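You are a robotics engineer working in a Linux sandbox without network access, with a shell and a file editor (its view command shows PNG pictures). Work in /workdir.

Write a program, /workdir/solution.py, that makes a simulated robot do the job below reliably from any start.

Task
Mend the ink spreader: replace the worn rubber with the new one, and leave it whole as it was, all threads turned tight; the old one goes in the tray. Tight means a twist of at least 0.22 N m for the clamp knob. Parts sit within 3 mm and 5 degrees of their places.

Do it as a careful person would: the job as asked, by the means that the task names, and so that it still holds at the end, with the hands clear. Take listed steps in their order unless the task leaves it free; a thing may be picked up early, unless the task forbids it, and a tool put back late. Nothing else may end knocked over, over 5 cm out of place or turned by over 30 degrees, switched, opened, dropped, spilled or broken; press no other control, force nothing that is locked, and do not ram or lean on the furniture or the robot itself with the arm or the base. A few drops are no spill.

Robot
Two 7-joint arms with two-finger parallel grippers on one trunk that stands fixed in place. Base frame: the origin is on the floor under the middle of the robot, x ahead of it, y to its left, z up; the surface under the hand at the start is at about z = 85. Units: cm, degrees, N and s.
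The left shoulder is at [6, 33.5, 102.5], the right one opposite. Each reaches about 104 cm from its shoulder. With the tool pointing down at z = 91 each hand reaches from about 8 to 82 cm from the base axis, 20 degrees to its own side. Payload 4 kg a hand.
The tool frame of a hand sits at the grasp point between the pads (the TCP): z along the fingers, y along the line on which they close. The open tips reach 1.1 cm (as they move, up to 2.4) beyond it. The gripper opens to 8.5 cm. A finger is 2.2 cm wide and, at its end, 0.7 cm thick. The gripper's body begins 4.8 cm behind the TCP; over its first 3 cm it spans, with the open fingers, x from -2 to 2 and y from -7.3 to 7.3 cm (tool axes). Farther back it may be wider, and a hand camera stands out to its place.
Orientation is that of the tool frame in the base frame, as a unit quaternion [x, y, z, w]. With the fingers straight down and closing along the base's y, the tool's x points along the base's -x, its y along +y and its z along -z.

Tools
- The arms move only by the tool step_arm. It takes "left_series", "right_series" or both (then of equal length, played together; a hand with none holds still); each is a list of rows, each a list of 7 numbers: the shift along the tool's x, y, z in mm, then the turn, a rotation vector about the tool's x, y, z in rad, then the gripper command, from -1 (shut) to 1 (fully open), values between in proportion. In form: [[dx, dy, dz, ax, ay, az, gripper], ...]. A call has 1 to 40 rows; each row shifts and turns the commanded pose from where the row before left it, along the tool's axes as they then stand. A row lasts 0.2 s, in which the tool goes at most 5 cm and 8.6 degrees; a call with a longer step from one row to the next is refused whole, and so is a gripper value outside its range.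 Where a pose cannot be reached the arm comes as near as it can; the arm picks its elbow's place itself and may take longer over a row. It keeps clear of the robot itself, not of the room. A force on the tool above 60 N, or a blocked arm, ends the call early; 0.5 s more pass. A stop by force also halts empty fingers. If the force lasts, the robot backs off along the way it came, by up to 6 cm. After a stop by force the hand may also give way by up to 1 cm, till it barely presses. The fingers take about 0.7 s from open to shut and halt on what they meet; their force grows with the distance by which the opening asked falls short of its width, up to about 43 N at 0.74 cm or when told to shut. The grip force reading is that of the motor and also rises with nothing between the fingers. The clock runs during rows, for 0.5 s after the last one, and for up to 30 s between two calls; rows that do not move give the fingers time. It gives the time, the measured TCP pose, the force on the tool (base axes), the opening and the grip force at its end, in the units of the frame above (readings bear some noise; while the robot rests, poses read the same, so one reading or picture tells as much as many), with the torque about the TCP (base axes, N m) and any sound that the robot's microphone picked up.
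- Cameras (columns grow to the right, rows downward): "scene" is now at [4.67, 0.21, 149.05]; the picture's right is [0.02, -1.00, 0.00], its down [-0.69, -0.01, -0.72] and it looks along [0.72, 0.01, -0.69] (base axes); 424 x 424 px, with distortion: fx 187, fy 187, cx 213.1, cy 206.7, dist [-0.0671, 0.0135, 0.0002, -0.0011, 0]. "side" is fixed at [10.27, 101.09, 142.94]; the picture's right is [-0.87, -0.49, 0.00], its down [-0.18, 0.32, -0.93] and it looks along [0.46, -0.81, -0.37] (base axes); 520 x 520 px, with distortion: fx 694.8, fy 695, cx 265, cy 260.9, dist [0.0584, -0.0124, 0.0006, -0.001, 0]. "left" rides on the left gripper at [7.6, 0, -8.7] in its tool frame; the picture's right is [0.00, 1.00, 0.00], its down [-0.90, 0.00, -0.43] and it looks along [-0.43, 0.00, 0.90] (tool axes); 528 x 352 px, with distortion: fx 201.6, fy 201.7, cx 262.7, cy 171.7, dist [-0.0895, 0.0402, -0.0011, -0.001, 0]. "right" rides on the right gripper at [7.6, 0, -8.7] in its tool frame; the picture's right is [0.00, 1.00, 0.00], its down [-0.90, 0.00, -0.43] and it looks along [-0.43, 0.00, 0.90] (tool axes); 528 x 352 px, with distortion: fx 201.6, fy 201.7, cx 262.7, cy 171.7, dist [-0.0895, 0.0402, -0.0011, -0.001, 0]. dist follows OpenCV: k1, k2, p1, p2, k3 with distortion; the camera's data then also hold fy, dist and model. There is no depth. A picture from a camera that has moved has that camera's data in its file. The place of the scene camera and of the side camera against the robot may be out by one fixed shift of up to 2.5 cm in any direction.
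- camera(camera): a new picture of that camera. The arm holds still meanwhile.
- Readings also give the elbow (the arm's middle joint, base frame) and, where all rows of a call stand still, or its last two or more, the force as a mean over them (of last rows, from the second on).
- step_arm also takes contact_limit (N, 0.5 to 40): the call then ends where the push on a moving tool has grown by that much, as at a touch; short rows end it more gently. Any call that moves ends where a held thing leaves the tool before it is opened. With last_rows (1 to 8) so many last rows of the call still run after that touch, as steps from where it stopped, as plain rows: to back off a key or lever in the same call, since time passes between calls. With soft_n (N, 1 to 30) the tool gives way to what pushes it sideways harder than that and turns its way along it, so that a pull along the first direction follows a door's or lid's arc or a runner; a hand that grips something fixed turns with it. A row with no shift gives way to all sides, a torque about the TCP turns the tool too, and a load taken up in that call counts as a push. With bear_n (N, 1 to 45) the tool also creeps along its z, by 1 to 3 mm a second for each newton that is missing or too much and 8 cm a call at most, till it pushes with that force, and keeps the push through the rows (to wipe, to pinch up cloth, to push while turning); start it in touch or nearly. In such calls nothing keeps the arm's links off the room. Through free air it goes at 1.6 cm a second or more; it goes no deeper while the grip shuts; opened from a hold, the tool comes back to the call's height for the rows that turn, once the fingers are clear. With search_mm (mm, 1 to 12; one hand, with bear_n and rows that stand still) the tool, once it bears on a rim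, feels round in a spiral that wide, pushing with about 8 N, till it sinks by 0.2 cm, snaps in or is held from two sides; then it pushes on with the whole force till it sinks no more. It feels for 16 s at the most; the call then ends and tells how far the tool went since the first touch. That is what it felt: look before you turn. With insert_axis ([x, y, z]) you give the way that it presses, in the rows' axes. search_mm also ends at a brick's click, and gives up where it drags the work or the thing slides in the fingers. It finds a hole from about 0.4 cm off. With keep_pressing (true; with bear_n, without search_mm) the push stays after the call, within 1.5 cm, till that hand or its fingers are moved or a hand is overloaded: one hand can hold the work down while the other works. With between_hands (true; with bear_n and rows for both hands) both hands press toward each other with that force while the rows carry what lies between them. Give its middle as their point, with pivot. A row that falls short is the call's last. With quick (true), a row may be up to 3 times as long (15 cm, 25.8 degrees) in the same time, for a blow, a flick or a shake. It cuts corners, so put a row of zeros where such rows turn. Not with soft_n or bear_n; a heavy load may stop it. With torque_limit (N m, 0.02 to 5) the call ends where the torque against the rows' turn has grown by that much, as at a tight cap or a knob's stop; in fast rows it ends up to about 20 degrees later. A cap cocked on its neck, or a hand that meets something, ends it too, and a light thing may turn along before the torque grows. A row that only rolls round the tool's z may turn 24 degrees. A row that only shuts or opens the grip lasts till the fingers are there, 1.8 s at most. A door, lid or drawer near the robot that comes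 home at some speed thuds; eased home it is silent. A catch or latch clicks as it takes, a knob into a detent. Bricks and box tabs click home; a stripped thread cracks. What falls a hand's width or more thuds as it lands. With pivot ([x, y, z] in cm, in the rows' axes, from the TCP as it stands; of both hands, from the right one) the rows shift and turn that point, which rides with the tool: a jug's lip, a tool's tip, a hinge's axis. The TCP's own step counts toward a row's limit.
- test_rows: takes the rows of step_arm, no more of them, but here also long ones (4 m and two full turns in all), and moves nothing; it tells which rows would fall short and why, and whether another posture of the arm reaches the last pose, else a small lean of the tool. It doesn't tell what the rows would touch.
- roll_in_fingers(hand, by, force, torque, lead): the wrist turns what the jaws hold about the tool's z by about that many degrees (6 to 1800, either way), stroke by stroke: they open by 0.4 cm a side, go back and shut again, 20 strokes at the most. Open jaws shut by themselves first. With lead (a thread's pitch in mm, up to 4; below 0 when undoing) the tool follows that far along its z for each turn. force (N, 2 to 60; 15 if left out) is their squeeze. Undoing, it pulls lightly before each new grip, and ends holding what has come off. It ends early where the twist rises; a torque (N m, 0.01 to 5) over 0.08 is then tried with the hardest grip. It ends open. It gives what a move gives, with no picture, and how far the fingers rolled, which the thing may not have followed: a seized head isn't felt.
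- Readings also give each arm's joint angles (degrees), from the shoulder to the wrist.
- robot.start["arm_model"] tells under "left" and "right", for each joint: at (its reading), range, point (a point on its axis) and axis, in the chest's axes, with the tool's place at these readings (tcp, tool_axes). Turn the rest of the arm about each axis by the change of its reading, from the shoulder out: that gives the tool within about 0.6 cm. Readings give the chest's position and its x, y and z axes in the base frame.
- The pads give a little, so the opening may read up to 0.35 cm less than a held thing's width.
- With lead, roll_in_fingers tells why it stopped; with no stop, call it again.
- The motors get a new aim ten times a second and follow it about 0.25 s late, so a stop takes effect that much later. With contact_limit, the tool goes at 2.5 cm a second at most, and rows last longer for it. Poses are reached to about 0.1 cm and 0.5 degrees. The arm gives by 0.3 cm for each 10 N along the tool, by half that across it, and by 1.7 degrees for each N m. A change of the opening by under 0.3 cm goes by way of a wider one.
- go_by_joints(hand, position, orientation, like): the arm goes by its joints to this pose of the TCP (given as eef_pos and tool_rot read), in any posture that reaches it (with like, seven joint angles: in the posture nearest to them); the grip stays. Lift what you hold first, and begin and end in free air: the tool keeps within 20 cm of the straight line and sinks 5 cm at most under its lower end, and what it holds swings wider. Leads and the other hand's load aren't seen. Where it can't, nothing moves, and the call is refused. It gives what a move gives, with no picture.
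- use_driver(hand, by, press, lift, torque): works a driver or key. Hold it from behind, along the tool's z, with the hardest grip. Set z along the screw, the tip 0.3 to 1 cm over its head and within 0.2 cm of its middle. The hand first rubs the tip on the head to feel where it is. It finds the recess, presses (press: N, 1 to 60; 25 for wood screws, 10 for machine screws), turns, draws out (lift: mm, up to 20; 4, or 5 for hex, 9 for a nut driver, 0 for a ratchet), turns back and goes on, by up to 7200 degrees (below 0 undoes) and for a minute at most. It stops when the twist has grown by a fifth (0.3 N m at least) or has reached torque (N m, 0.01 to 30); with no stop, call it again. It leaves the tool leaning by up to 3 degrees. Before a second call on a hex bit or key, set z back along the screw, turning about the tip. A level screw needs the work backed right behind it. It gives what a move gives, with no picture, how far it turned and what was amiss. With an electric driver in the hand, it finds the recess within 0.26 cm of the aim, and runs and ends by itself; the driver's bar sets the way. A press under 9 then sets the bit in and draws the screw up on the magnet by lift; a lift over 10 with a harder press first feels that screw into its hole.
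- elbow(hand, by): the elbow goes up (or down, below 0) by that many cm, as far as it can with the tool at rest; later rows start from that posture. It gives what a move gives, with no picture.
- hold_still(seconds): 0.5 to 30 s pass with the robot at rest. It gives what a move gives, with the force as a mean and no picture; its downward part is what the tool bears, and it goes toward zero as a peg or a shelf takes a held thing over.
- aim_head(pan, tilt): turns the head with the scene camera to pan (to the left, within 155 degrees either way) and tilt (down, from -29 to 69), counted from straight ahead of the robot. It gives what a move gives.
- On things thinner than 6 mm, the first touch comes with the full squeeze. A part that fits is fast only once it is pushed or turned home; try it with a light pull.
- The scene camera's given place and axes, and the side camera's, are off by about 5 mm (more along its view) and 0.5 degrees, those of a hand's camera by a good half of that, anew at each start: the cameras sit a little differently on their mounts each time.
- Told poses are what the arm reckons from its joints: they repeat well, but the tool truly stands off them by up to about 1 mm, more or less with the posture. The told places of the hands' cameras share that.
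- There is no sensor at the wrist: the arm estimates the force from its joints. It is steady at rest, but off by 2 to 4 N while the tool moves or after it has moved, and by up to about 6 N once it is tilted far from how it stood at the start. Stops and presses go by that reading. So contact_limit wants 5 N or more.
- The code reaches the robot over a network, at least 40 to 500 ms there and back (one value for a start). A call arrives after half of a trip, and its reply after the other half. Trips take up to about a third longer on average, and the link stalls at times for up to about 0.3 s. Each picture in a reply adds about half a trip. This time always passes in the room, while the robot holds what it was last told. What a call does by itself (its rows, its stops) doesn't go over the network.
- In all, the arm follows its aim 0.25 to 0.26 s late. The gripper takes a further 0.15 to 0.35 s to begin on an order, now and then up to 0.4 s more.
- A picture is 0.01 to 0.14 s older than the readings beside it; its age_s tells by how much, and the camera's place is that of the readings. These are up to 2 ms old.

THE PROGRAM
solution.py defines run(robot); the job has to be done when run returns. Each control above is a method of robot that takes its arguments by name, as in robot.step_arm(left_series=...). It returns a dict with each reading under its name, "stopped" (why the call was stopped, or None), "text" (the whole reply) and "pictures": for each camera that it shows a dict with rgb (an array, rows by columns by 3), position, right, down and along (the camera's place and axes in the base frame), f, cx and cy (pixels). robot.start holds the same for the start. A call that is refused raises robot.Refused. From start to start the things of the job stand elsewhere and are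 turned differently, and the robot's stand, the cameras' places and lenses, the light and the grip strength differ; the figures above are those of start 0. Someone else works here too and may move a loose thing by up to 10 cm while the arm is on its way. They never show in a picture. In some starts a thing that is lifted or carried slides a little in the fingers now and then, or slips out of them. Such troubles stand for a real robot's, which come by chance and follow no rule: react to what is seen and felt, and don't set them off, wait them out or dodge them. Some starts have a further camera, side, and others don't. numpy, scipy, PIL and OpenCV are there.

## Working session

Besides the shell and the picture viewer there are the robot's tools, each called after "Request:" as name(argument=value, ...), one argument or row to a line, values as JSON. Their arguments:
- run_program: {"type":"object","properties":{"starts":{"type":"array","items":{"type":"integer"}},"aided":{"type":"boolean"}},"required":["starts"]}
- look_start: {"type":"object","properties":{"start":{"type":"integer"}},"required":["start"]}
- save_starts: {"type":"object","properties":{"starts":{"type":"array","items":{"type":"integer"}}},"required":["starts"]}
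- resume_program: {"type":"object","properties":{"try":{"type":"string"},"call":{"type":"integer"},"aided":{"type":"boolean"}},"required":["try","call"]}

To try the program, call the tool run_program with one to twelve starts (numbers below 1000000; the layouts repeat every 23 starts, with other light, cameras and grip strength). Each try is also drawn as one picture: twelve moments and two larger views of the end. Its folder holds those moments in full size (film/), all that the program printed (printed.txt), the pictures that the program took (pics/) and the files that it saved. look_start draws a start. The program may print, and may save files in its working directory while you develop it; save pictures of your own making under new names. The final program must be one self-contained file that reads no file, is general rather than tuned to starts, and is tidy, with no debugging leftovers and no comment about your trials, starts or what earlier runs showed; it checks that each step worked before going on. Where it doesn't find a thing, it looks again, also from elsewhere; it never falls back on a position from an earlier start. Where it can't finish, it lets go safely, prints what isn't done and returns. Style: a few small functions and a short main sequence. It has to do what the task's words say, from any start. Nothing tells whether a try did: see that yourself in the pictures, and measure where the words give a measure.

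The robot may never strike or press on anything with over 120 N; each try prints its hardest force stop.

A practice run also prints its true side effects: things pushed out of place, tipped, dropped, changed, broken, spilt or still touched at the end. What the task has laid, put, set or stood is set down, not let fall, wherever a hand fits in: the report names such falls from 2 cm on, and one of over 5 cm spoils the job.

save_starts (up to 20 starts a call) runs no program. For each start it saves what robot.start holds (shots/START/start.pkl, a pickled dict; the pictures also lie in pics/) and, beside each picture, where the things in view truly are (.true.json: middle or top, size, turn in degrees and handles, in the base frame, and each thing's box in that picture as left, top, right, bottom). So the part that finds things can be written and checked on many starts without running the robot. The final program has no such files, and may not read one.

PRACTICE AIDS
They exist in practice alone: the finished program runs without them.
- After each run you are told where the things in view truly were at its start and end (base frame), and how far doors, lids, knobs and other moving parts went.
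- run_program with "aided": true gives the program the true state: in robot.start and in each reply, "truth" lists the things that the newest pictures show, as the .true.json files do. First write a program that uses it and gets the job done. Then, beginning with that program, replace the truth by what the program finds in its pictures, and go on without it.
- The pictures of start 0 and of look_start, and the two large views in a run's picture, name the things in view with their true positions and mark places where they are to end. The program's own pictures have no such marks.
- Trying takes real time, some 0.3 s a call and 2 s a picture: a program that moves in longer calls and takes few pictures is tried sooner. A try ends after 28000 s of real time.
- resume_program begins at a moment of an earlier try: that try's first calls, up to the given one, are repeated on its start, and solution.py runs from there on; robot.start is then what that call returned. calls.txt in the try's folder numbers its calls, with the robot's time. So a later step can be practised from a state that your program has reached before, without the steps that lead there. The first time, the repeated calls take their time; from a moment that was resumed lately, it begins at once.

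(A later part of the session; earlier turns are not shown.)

```bash
cd /workdir; cut -c1-250 runs/016_start2/trace.txt | head -150
```

```text
  1 t3 r [42.03, -36.0, 106.97] az 89.9 op 8.51 F [2.9, 0.1, 1.5] Mz -0.08 move<reach<travel<park<use<leads<locate<survey   
  2 t5 l [53.99, 7.94, 101.27] az 180.2 op 8.51 F [1.6, 2.2, 1.2] Mz 0.1 move<reach<travel<leads<locate<survey   
  3 PIC leads<locate<survey  | T new [72.0, -18.0, 87.4] 0.0/0 bar [62.0, 6.0, 88.4] 0.0/0 knob [62.0, 6.0, 90.2] 0.0/0 worn [60.8, 6.0, 87.4] 0.0/0 holder [64.7, 6.0, 87.9] 0.0/0 tray [73.5, 30.0, 87.4] 0.0/0
      best_fit tray [73.67 30.32 88.20 | 0.1 0.0] 0.98
      search tray [73.67 30.32 88.20 | 0.1 0.0] 0.98
  4 t10 l [73.49, 30.37, 98.65] az 269.9 op 8.51 F [-1.0, 0.9, 1.0] Mz -0.02 move<reach<travel<locate<survey   
  5 PIC locate<survey  | T new [72.0, -18.0, 87.4] 0.0/0 bar [62.0, 6.0, 88.4] 0.0/0 knob [62.0, 6.0, 90.2] 0.0/0 worn [60.8, 6.0, 87.4] 0.0/0 tray [73.5, 30.0, 87.4] 0.0/0 holder [64.7, 6.0, 87.9] 0.0/0
      search tray [73.22 29.92 88.20 | -0.1 0.0] 0.91
  6 t13 l [41.97, 35.96, 107.06] az 270.0 op 8.51 F [1.0, 1.1, -0.7] Mz 0.02 move<reach<travel<park<use<leads<locate<survey   
  7 t17 r [54.0, -7.93, 101.12] az 180.1 op 8.51 F [1.3, -0.1, -0.7] Mz -0.02 move<reach<travel<leads<locate<survey   
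  8 PIC leads<locate<survey  | T new [72.0, -18.0, 87.4] 0.0/0 bar [62.0, 6.0, 88.4] 0.0/0 knob [62.0, 6.0, 90.2] 0.0/0 worn [60.8, 6.0, 87.4] 0.0/0 holder [64.7, 6.0, 87.9] 0.0/0 tray [73.5, 30.0, 87.4] 0.0/0
      best_fit new rubber [71.35 -18.32 88.20 | -0.4 0.0] 0.58
      search new rubber [71.35 -18.32 88.20 | -0.4 0.0] 0.58
  9 t21 r [71.36, -18.26, 95.53] az 89.8 op 8.51 F [1.0, 0.7, 1.6] Mz -0.01 move<reach<travel<locate<survey   
 10 PIC locate<survey  | T new [72.0, -18.0, 87.4] 0.0/0 bar [62.0, 6.0, 88.4] 0.0/0 knob [62.0, 6.0, 90.2] 0.0/0 worn [60.8, 6.0, 87.4] 0.0/0 holder [64.7, 6.0, 87.9] 0.0/0 tray [73.5, 30.0, 87.4] 0.0/0
      search new rubber [71.73 -17.79 88.20 | -0.1 0.0] 0.55
      search new rubber [71.68 -17.68 86.60 | 1.0 10.0] 0.68
      search new rubber [71.82 -18.25 87.65 | -0.2 0.3] 1.0
      search new rubber [71.82 -18.25 87.65 | -0.2 0.3] 1.0
      search new rubber [71.82 -18.25 87.65 | -0.2 0.3] 1.0
      search new rubber [71.69 -18.47 88.40 | 0.7 5.0] 0.71
      search new rubber [71.59 -17.57 88.99 | 0.4 3.5] 0.63
      search new rubber [71.34 -16.46 90.40 | 0.8 5.5] 0.58
 11 t27 r [54.0, -7.97, 101.05] az 180.0 op 8.51 F [1.6, -0.7, 0.1] Mz 0.06 move<reach<travel<leads<locate<survey   
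 12 PIC leads<locate<survey  | T new [72.0, -18.0, 87.4] 0.0/0 bar [62.0, 6.0, 88.4] 0.0/0 knob [62.0, 6.0, 90.2] 0.0/0 worn [60.8, 6.0, 87.4] 0.0/0 holder [64.7, 6.0, 87.9] 0.0/0 tray [73.5, 30.0, 87.4] 0.0/0
      best_fit clamp bar [62.92 6.30 88.20 | -0.8 0.0] 0.62
      search clamp bar [62.92 6.30 88.20 | -0.8 0.0] 0.62
 13 t31 r [41.97, -36.02, 107.07] az 89.8 op 8.51 F [2.7, -0.2, 0.9] Mz -0.06 move<reach<travel<park<use<locate<survey   
 14 t34 l [62.96, 6.3, 95.33] az 269.2 op 8.51 F [-0.5, 2.7, 0.2] Mz 0.04 move<reach<travel<locate<survey   
 15 PIC locate<survey  | T new [72.0, -18.0, 87.4] 0.0/0 bar [62.0, 6.0, 88.4] 0.0/0 knob [62.0, 6.0, 90.2] 0.0/0 worn [60.8, 6.0, 87.4] 0.0/0 holder [64.7, 6.0, 87.9] 0.0/0 tray [73.5, 30.0, 87.4] 0.0/0
      search clamp bar [61.75 5.94 88.20 | -0.1 0.0] 0.58
      search clamp bar [61.77 6.00 88.40 | -0.1 0.4] 0.66
      search clamp bar [61.76 5.95 88.33 | -0.1 0.2] 0.71
      search clamp bar [61.76 5.96 88.29 | -0.1 0.2] 0.65
      search clamp bar [61.76 5.96 88.36 | -0.1 0.0] 0.71
      search clamp bar [61.77 6.07 88.63 | -0.1 2.1] 0.72
      search clamp bar [61.78 5.36 88.64 | -0.2 1.5] 0.63
      search clamp bar [61.74 4.95 90.01 | -0.1 4.1] 0.43
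 16 t38 l [61.66, 6.2, 95.7] az 270.0 op 0.95 F [1.0, 1.8, 0.3] Mz 0.1 move<reach<survey   
 17 t40 l [61.77, 6.23, 93.91] az 270.0 op 0.95 F [-0.4, 2.2, 2.3] Mz 0.07 move<lower<survey stopped in row 11 (left hand): the force on the tool changed by as much as was asked; the   
 18 t42 l [61.78, 6.22, 93.92] az 270.0 op 0.95 F [0.1, 2.1, 1.7] Mz 0.09 move<lower<survey stopped in row 3 (left hand): the force on the tool changed by as much as was asked; the c  
 19 t43 l [61.78, 6.23, 95.46] az 270.0 op 0.95 F [0.3, 1.3, -1.2] Mz 0.0 move<rise<travel<survey   
 20 t46 l [61.82, 6.14, 96.38] az 179.9 op 8.51 F [-0.6, 1.0, 0.1] Mz 0.04 move<reach<travel<survey   
 21 PIC survey  | T new [72.0, -18.0, 87.4] 0.0/0 bar [62.0, 6.0, 88.4] 0.0/0 knob [62.0, 6.0, 90.2] 0.0/0 worn [60.8, 6.0, 87.4] 0.0/0 holder [64.7, 6.0, 87.9] 0.0/0 tray [73.5, 30.0, 87.4] 0.0/0
 22 t52 l [61.78, 6.07, 96.42] az 0.3 op 8.51 F [0.5, 1.3, 0.1] Mz 0.11 move<reach<travel<survey   
 23 PIC survey  | T new [72.0, -18.0, 87.4] 0.0/0 bar [62.0, 6.0, 88.4] 0.0/0 knob [62.0, 6.0, 90.2] 0.0/0 worn [60.8, 6.0, 87.4] 0.0/0 holder [64.7, 6.0, 87.9] 0.0/0 tray [73.5, 30.0, 87.4] 0.0/0
 24 t56 l [61.75, 6.18, 95.5] az 269.6 op 8.51 F [1.1, 2.2, -1.1] Mz 0.04 move<reach<travel<survey   
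 25 PIC survey  | T new [72.0, -18.0, 87.4] 0.0/0 bar [62.0, 6.0, 88.4] 0.0/0 knob [62.0, 6.0, 90.2] 0.0/0 worn [60.8, 6.0, 87.4] 0.0/0 holder [64.7, 6.0, 87.9] 0.0/0 tray [73.5, 30.0, 87.4] 0.0/0
 26 t58 l [61.72, 5.98, 95.41] az 270.2 op 8.51 F [-0.1, 0.7, 1.4] Mz 0.08 move<reach<travel<survey   
 27 PIC survey  | T new [72.0, -18.0, 87.4] 0.0/0 bar [62.0, 6.0, 88.4] 0.0/0 knob [62.0, 6.0, 90.2] 0.0/0 worn [60.8, 6.0, 87.4] 0.0/0 holder [64.7, 6.0, 87.9] 0.0/0 tray [73.5, 30.0, 87.4] 0.0/0
      calibrate [-0.12, 0.33, -0.4, 0.31, -0.2, 0.0] [61.94 6.18 88.86 | -0.2 2.1] 0.91
!!! Trouble: the left camera could not be calibrated.
 28 t62 l [73.23, 29.94, 98.53] az 270.2 op 8.51 F [1.2, 1.3, -0.7] Mz 0.16 move<reach<travel<locate<survey   
 29 PIC locate<survey  | T new [72.0, -18.0, 87.4] 0.0/0 bar [62.0, 6.0, 88.4] 0.0/0 knob [62.0, 6.0, 90.2] 0.0/0 worn [60.8, 6.0, 87.4] 0.0/0 tray [73.5, 30.0, 87.4] 0.0/0 holder [64.7, 6.0, 87.9] 0.0/0
      search tray [73.25 29.94 88.20 | 0.0 0.0] 0.71
      search tray [72.53 29.39 85.37 | -0.1 0.3] 0.52
      search tray [72.51 29.40 85.31 | 0.0 0.9] 0.52
      search tray [73.24 29.99 88.46 | -0.2 0.3] 0.99
      search tray [73.24 29.99 88.46 | -0.2 0.2] 0.99
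      search tray [73.24 29.99 88.46 | -0.2 0.3] 0.99
      search tray [73.24 29.99 88.47 | -0.2 0.3] 0.99
      search tray [73.81 26.91 90.99 | -0.7 2.3] 0.52
 30 t68 l [42.01, 36.14, 107.03] az 269.5 op 8.51 F [1.7, 0.6, 0.7] Mz 0.18 move<reach<travel<park<use<locate<survey   
 31 t71 r [71.75, -18.14, 95.41] az 89.9 op 8.51 F [1.4, 2.3, 1.0] Mz -0.09 move<reach<travel<locate<survey   
 32 PIC locate<survey  | T new [72.0, -18.0, 87.4] 0.0/0 bar [62.0, 6.0, 88.4] 0.0/0 knob [62.0, 6.0, 90.2] 0.0/0 worn [60.8, 6.0, 87.4] 0.0/0 holder [64.7, 6.0, 87.9] 0.0/0 tray [73.5, 30.0, 87.4] 0.0/0
      search new rubber [71.84 -18.25 87.65 | -0.2 0.0] 1.0
 33 t75 r [42.0, -36.12, 106.94] az 89.9 op 8.51 F [2.9, -0.7, -0.9] Mz -0.07 move<reach<travel<park<use<locate<survey   
 34 t78 l [61.94, 6.03, 95.46] az 269.8 op 8.51 F [0.2, 1.6, -0.1] Mz 0.03 move<reach<travel<locate<survey   
 35 PIC locate<survey  | T new [72.0, -18.0, 87.4] 0.0/0 bar [62.0, 6.0, 88.4] 0.0/0 knob [62.0, 6.0, 90.2] 0.0/0 worn [60.8, 6.0, 87.4] 0.0/0 holder [64.7, 6.0, 87.9] 0.0/0 tray [73.5, 30.0, 87.4] 0.0/0
      search clamp bar [61.77 5.72 88.63 | -0.1 0.0] 0.5
      search clamp bar [61.76 6.80 88.15 | -0.0 2.9] 0.58
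      search clamp bar [61.77 5.95 88.33 | -0.1 0.3] 0.68
      search clamp bar [61.77 5.94 88.33 | -0.1 0.3] 0.68
      search clamp bar [61.77 5.96 88.36 | -0.1 0.1] 0.67
      search clamp bar [61.77 5.97 88.41 | -0.1 0.2] 0.65
      search clamp bar [61.77 5.51 88.59 | -0.1 1.0] 0.66
      search clamp bar [61.57 2.48 90.88 | 0.2 3.7] 0.4
 36 t81 l [61.73, 5.94, 95.44] az 270.3 op 1.01 F [1.3, 1.3, 0.2] Mz 0.1 move<reach<survey   
 37 t83 l [61.82, 5.95, 93.9] az 270.3 op 1.01 F [0.5, 0.9, 1.8] Mz 0.15 move<lower<survey stopped in row 8 (left hand): the force on the tool changed by as much as was asked; the c  
 38 t85 l [61.81, 5.94, 93.9] az 270.0 op 1.01 F [0.9, 1.2, 1.7] Mz 0.13 move<lower<survey stopped in row 4 (left hand): the force on the tool changed by as much as was asked; the c  
 39 t86 l [61.77, 5.95, 95.48] az 270.0 op 1.01 F [1.5, 2.0, -1.2] Mz 0.07 move<rise<travel<survey   
 40 t89 l [61.76, 5.93, 96.42] az 179.9 op 8.51 F [0.1, 1.0, -0.3] Mz 0.09 move<reach<travel<survey   
 41 PIC survey  | T new [72.0, -18.0, 87.4] 0.0/0 bar [62.0, 6.0, 88.4] 0.0/0 knob [62.0, 6.0, 90.2] 0.0/0 worn [60.8, 6.0, 87.4] 0.0/0 holder [64.7, 6.0, 87.9] 0.0/0 tray [73.5, 30.0, 87.4] 0.0/0
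 42 t95 l [61.78, 5.92, 96.39] az 0.2 op 8.51 F [1.1, 1.3, 0.1] Mz 0.06 move<reach<travel<survey   
 43 PIC survey  | T new [72.0, -18.0, 87.4] 0.0/0 bar [62.0, 6.0, 88.4] 0.0/0 knob [62.0, 6.0, 90.2] 0.0/0 worn [60.8, 6.0, 87.4] 0.0/0 holder [64.7, 6.0, 87.9] 0.0/0 tray [73.5, 30.0, 87.4] 0.0/0
 44 t99 l [61.73, 5.98, 95.53] az 269.8 op 8.51 F [0.4, 2.7, 0.0] Mz 0.09 move<reach<travel<survey   
 45 PIC survey  | T new [72.0, -18.0, 87.4] 0.0/0 bar [62.0, 6.0, 88.4] 0.0/0 knob [62.0, 6.0, 90.2] 0.0/0 worn [60.8, 6.0, 87.4] 0.0/0 holder [64.7, 6.0, 87.9] 0.0/0 tray [73.5, 30.0, 87.4] 0.0/0
 46 t101 l [61.84, 6.0, 95.34] az 270.2 op 8.51 F [0.1, 1.8, 0.8] Mz 0.09 move<reach<travel<survey   
 47 PIC survey  | T new [72.0, -18.0, 87.4] 0.0/0 bar [62.0, 6.0, 88.4] 0.0/0 knob [62.0, 6.0, 90.2] 0.0/0 worn [60.8, 6.0, 87.4] 0.0/0 holder [64.7, 6.0, 87.9] 0.0/0 tray [73.5, 30.0, 87.4] 0.0/0
      calibrate [-0.18, 0.08, -0.43, -0.32, -0.14, 0.18] [61.95 5.93 88.85 | -0.4 0.3] 0.24
 48 t105 l [41.97, 36.01, 106.99] az 270.2 op 8.51 F [0.2, 0.4, -0.3] Mz 0.13 move<reach<travel<park<use<survey   
 49 t109 r [61.73, 5.78, 96.33] az 179.9 op 8.51 F [1.7, 1.8, -0.1] Mz -0.11 move<reach<travel<survey   
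 50 PIC survey  | T new [72.0, -18.0, 87.4] 0.0/0 bar [62.0, 6.0, 88.4] 0.0/0 knob [62.0, 6.0, 90.2] 0.0/0 worn [60.8, 6.0, 87.4] 0.0/0 holder [64.7, 6.0, 87.9] 0.0/0 tray [73.5, 30.0, 87.4] 0.0/0
 51 t115 r [61.73, 5.86, 96.57] az 0.1 op 8.51 F [1.9, -0.4, 1.5] Mz 0.01 move<reach<travel<survey   
 52 PIC survey  | T new [72.0, -18.0, 87.4] 0.0/0 bar [62.0, 6.0, 88.4] 0.0/0 knob [62.0, 6.0, 90.2] 0.0/0 worn [60.8, 6.0, 87.4] 0.0/0 holder [64.7, 6.0, 87.9] 0.0/0 tray [73.5, 30.0, 87.4] 0.0/0
 53 t119 r [61.88, 5.86, 95.48] az 90.0 op 8.51 F [1.3, -0.5, -2.0] Mz 0.06 move<reach<travel<survey   
 54 PIC survey  | T new [72.0, -18.0, 87.4] 0.0/0 bar [62.0, 6.0, 88.4] 0.0/0 knob [62.0, 6.0, 90.2] 0.0/0 worn [60.8, 6.0, 87.4] 0.0/0 holder [64.7, 6.0, 87.9] 0.0/0 tray [73.5, 30.0, 87.4] 0.0/0
 55 t121 r [61.97, 6.03, 95.44] az 90.0 op 8.51 F [2.8, 1.4, 1.9] Mz 0.1 move<reach<travel<survey   
 56 PIC survey  | T new [72.0, -18.0, 87.4] 0.0/0 bar [62.0, 6.0, 88.4] 0.0/0 knob [62.0, 6.0, 90.2] 0.0/0 worn [60.8, 6.0, 87.4] 0.0/0 holder [64.7, 6.0, 87.9] 0.0/0 tray [73.5, 30.0, 87.4] 0.0/0
      calibrate [0.22, 0.04, -0.31, 0.18, -0.07, -0.11] [62.04 5.88 88.84 | -0.2 0.3] 0.26
 57 t127 r [41.99, -36.0, 106.94] az 90.0 op 8.51 F [0.7, 0.1, -1.8] Mz -0.11 move<reach<travel<park<use<locate<undo_knob   
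 58 t130 l [61.97, 5.73, 95.37] az 269.7 op 8.51 F [-2.0, 1.6, -0.1] Mz 0.04 move<reach<travel<locate<undo_knob   
 59 PIC locate<undo_knob  | T new [72.0, -18.0, 87.4] 0.0/0 bar [62.0, 6.0, 88.4] 0.0/0 knob [62.0, 6.0, 90.2] 0.0/0 worn [60.8, 6.0, 87.4] 0.0/0 holder [64.7, 6.0, 87.9] 0.0/0 tray [73.5, 30.0, 87.4] 0.0/0
      search clamp knob [61.97 5.97 91.44 | -0.6 0.0] 0.92
 60 t131 l [61.86, 5.98, 95.53] az 269.2 op 8.51 F [-0.7, 1.3, -0.4] Mz 0.04 move<reach<travel<locate<straddle<undo_knob   
 61 PIC locate<straddle<undo_knob  | T new [72.0, -18.0, 87.4] 0.0/0 bar [62.0, 6.0, 88.4] 0.0/0 knob [62.0, 6.0, 90.2] 0.0/0 worn [60.8, 6.0, 87.4] 0.0/0 holder [64.7, 6.0, 87.9] 0.0/0 tray [73.5, 30.0, 87.4] 0.0/0
      search clamp knob [61.98 5.94 91.44 | -0.9 0.0] 0.93
 62 t133 l [61.97, 5.96, 95.54] az 269.2 op 4.51 F [-1.0, 1.4, 0.2] Mz 0.02 move<reach<straddle<undo_knob   
 63 t134 l [61.99, 5.95, 94.28] az 269.2 op 4.51 F [-1.2, 2.7, 1.4] Mz 0.03 move<lower<straddle<undo_knob   
 64 PIC straddle<undo_knob  | T new [72.0, -18.0, 87.4] 0.0/0 bar [62.0, 6.0, 88.4] 0.0/0 knob [62.0, 6.0, 90.2] 0.0/0 worn [60.8, 6.0, 87.4] 0.0/0 holder [64.7, 6.0, 87.9] 0.0/0 tray [73.5, 30.0, 87.4] 0.0/0
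      fit clamp knob [61.95 5.93 91.44 | -1.1 0.0] [0.91 0.95]
 65 t136 l [62.04, 5.93, 94.36] az 268.7 op 4.51 F [0.1, 2.3, 0.5] Mz -0.02 move<reach<straddle<undo_knob   
 66 t136 l [61.9, 5.9, 94.21] az 268.7 op 4.51 F [0.7, 1.9, 0.5] Mz -0.03 move<reach<straddle<undo_knob   
 67 t137 l [61.92, 5.91, 94.35] az 269.2 op 4.51 F [0.8, 1.1, -0.3] Mz -0.03 move<reach<straddle<undo_knob   
 68 t140 l [61.97, 5.94, 92.06] az 268.7 op 4.51 F [1.5, 0.8, 1.6] Mz 0.11 move<lower<straddle<undo_knob   
 69 t205 l [61.97, 6.05, 92.31] az 148.4 op 4.76 F [1.1, 0.8, -0.4] Mz 0.05 roll<undo_knob  -780.0 
 70 t278 l [61.9, 6.01, 92.57] az 148.4 op 4.76 F [-0.1, 0.3, -0.6] Mz 0.1 roll<undo_knob  -720.0 
 71 t350 l [61.93, 5.95, 93.39] az 148.5 op 3.19 F [0.6, 0.8, -2.6] Mz 0.05 roll<undo_knob it has come off its thread and is still held -720.0 
 72 t351 l [61.91, 5.97, 93.73] az 148.6 op 3.19 F [0.5, 0.8, -1.0] Mz -0.03 move<rise<fetch<lay_aside   
      best_fit clamp knob [61.80 5.97 93.12 | -118.9 0.2] 0.54
      best_fit clamp knob [62.58 5.50 93.11 | -121.5 0.2] 0.61
 73 PIC fetch<lay_aside load [62.58 5.50 93.11 | -121.5 0.2] hold [-0.82, 0.05, -0.61, 0.13, -0.13, 89.94] | T new [72.0, -18.0, 87.4] 0.0/0 bar [62.0, 6.0, 88.4] 0.0/0 knob [61.9, 5.9, 91.7] 58.0/1 worn [60.8, 6.0, 87.4] 0.0/0 holder [64.7, 6.0, 87.
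 74 t358 l [53.54, 21.14, 93.76] az 270.3 op 3.19 F [-0.3, 1.6, 0.3] Mz 0.11 move<reach<bring<lay_aside   
      best_fit clamp knob [53.55 21.79 93.14 | -1.6 0.2] 0.66
 75 PIC bring<lay_aside load [53.55 21.79 93.14 | -1.6 0.2] hold [-0.65, 0.02, -0.62, 0.13, -0.12, 88.05] | T new [72.0, -18.0, 87.4] 0.0/0 bar [62.0, 6.0, 88.4] 0.0/0 knob [53.5, 21.1, 91.7] 180.0/1 worn [60.8, 6.0, 87.4] 0.0/0 holder [64.7, 6.0, 87
 76 t363 l [53.48, 21.3, 89.99] az 271.3 op 3.19 F [1.0, 1.6, 2.3] Mz 0.03 move<lower<set_down<lay_aside stopped in row 18 (left hand): the force on the tool changed by as much as was asked; the   
 77 t364 l [53.5, 21.27, 90.0] az 271.9 op 3.19 F [0.8, 1.7, 1.6] Mz 0.04 move<lower<set_down<lay_aside stopped in row 3 (left hand): the force on the tool changed by as much as was asked; the c  
!!! Trouble: something lies where the clamp knob was to be put.
 78 t367 l [53.49, 21.21, 93.73] az 271.8 op 3.19 F [0.6, 0.7, -1.6] Mz 0.08 move<rise<fetch<lay_aside   
      best_fit clamp knob [53.52 21.58 93.12 | -0.4 0.5] 0.56
      best_fit clamp knob [53.49 20.85 93.11 | 1.3 0.5] 0.57
 79 PIC fetch<lay_aside load [53.52 21.58 93.12 | -0.4 0.5] hold [-0.36, 0.04, -0.62, 0.13, -0.12, 87.81] | T new [72.0, -18.0, 87.4] 0.0/0 bar [62.0, 6.0, 88.4] 0.0/0 knob [53.5, 21.2, 91.2] 182.0/1 worn [60.8, 6.0, 87.4] 0.0/0 holder [64.7, 6.0, 87
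 80 t368 l [53.59, 21.64, 93.78] az 269.8 op 3.19 F [1.7, 1.0, 0.2] Mz 0.03 move<reach<bring<lay_aside   
      best_fit clamp knob [53.62 22.01 93.16 | -2.2 0.4] 0.64
      best_fit clamp knob [53.62 22.01 93.16 | -2.2 0.4] 0.64
 81 PIC bring<lay_aside load [53.62 22.01 93.16 | -2.2 0.4] hold [-0.38, 0.04, -0.62, 0.13, -0.12, 87.98] | T new [72.0, -18.0, 87.4] 0.0/0 bar [62.0, 6.0, 88.4] 0.0/0 knob [53.6, 21.6, 91.3] 180.0/1 worn [60.8, 6.0, 87.4] 0.0/0 holder [64.7, 6.0, 87
 82 t373 l [53.53, 21.61, 90.0] az 269.9 op 3.19 F [0.2, 1.0, 1.5] Mz 0.08 move<lower<set_down<lay_aside stopped in row 18 (left hand): the force on the tool changed by as much as was asked; the   
 83 t374 l [53.55, 21.61, 90.0] az 269.9 op 3.19 F [0.2, 0.9, 1.5] Mz 0.11 move<lower<set_down<lay_aside stopped in row 3 (left hand): the force on the tool changed by as much as was asked; the c  
!!! Trouble: something lies where the clamp knob was to be put.
 84 t377 l [53.57, 21.61, 93.74] az 269.9 op 3.19 F [1.1, 1.9, -0.8] Mz 0.06 move<rise<fetch<lay_aside   
      best_fit clamp knob [53.62 21.99 93.12 | -2.3 0.2] 0.6
      best_fit clamp knob [53.62 21.99 93.12 | -2.3 0.2] 0.6
 85 PIC fetch<lay_aside load [53.62 21.99 93.12 | -2.3 0.2] hold [-0.38, 0.05, -0.61, 0.13, -0.12, 87.76] | T new [72.0, -18.0, 87.4] 0.0/0 bar [62.0, 6.0, 88.4] 0.0/0 knob [53.6, 21.6, 91.3] 180.0/1 worn [60.8, 6.0, 87.4] 0.0/0 holder [64.7, 6.0, 87
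 86 t378 l [53.58, 21.48, 93.72] az 269.9 op 3.19 F [1.4, 2.7, -0.2] Mz 0.07 move<reach<bring<lay_aside   
      best_fit clamp knob [53.62 21.89 93.10 | -2.4 0.2] 0.63
      best_fit clamp knob [53.62 21.89 93.10 | -2.4 0.2] 0.63
 87 PIC bring<lay_aside load [53.62 21.89 93.10 | -2.4 0.2] hold [-0.41, 0.04, -0.62, 0.13, -0.12, 87.65] | T new [72.0, -18.0, 87.4] 0.0/0 bar [62.0, 6.0, 88.4] 0.0/0 knob [53.6, 21.5, 91.2] 180.0/1 worn [60.8, 6.0, 87.4] 0.0/0 holder [64.7, 6.0, 87
 88 t383 l [53.57, 21.49, 90.01] az 270.3 op 3.19 F [-0.2, 1.8, 1.7] Mz 0.0 move<lower<set_down<lay_aside stopped in row 18 (left hand): the force on the tool changed by as much as was asked; the   
 89 t385 l [53.57, 21.49, 90.01] az 270.3 op 3.19 F [0.0, 1.5, 1.6] Mz -0.01 move<lower<set_down<lay_aside stopped in row 3 (left hand): the force on the tool changed by as much as was asked; the c  
!!! Trouble: something lies where the clamp knob was to be put.
```

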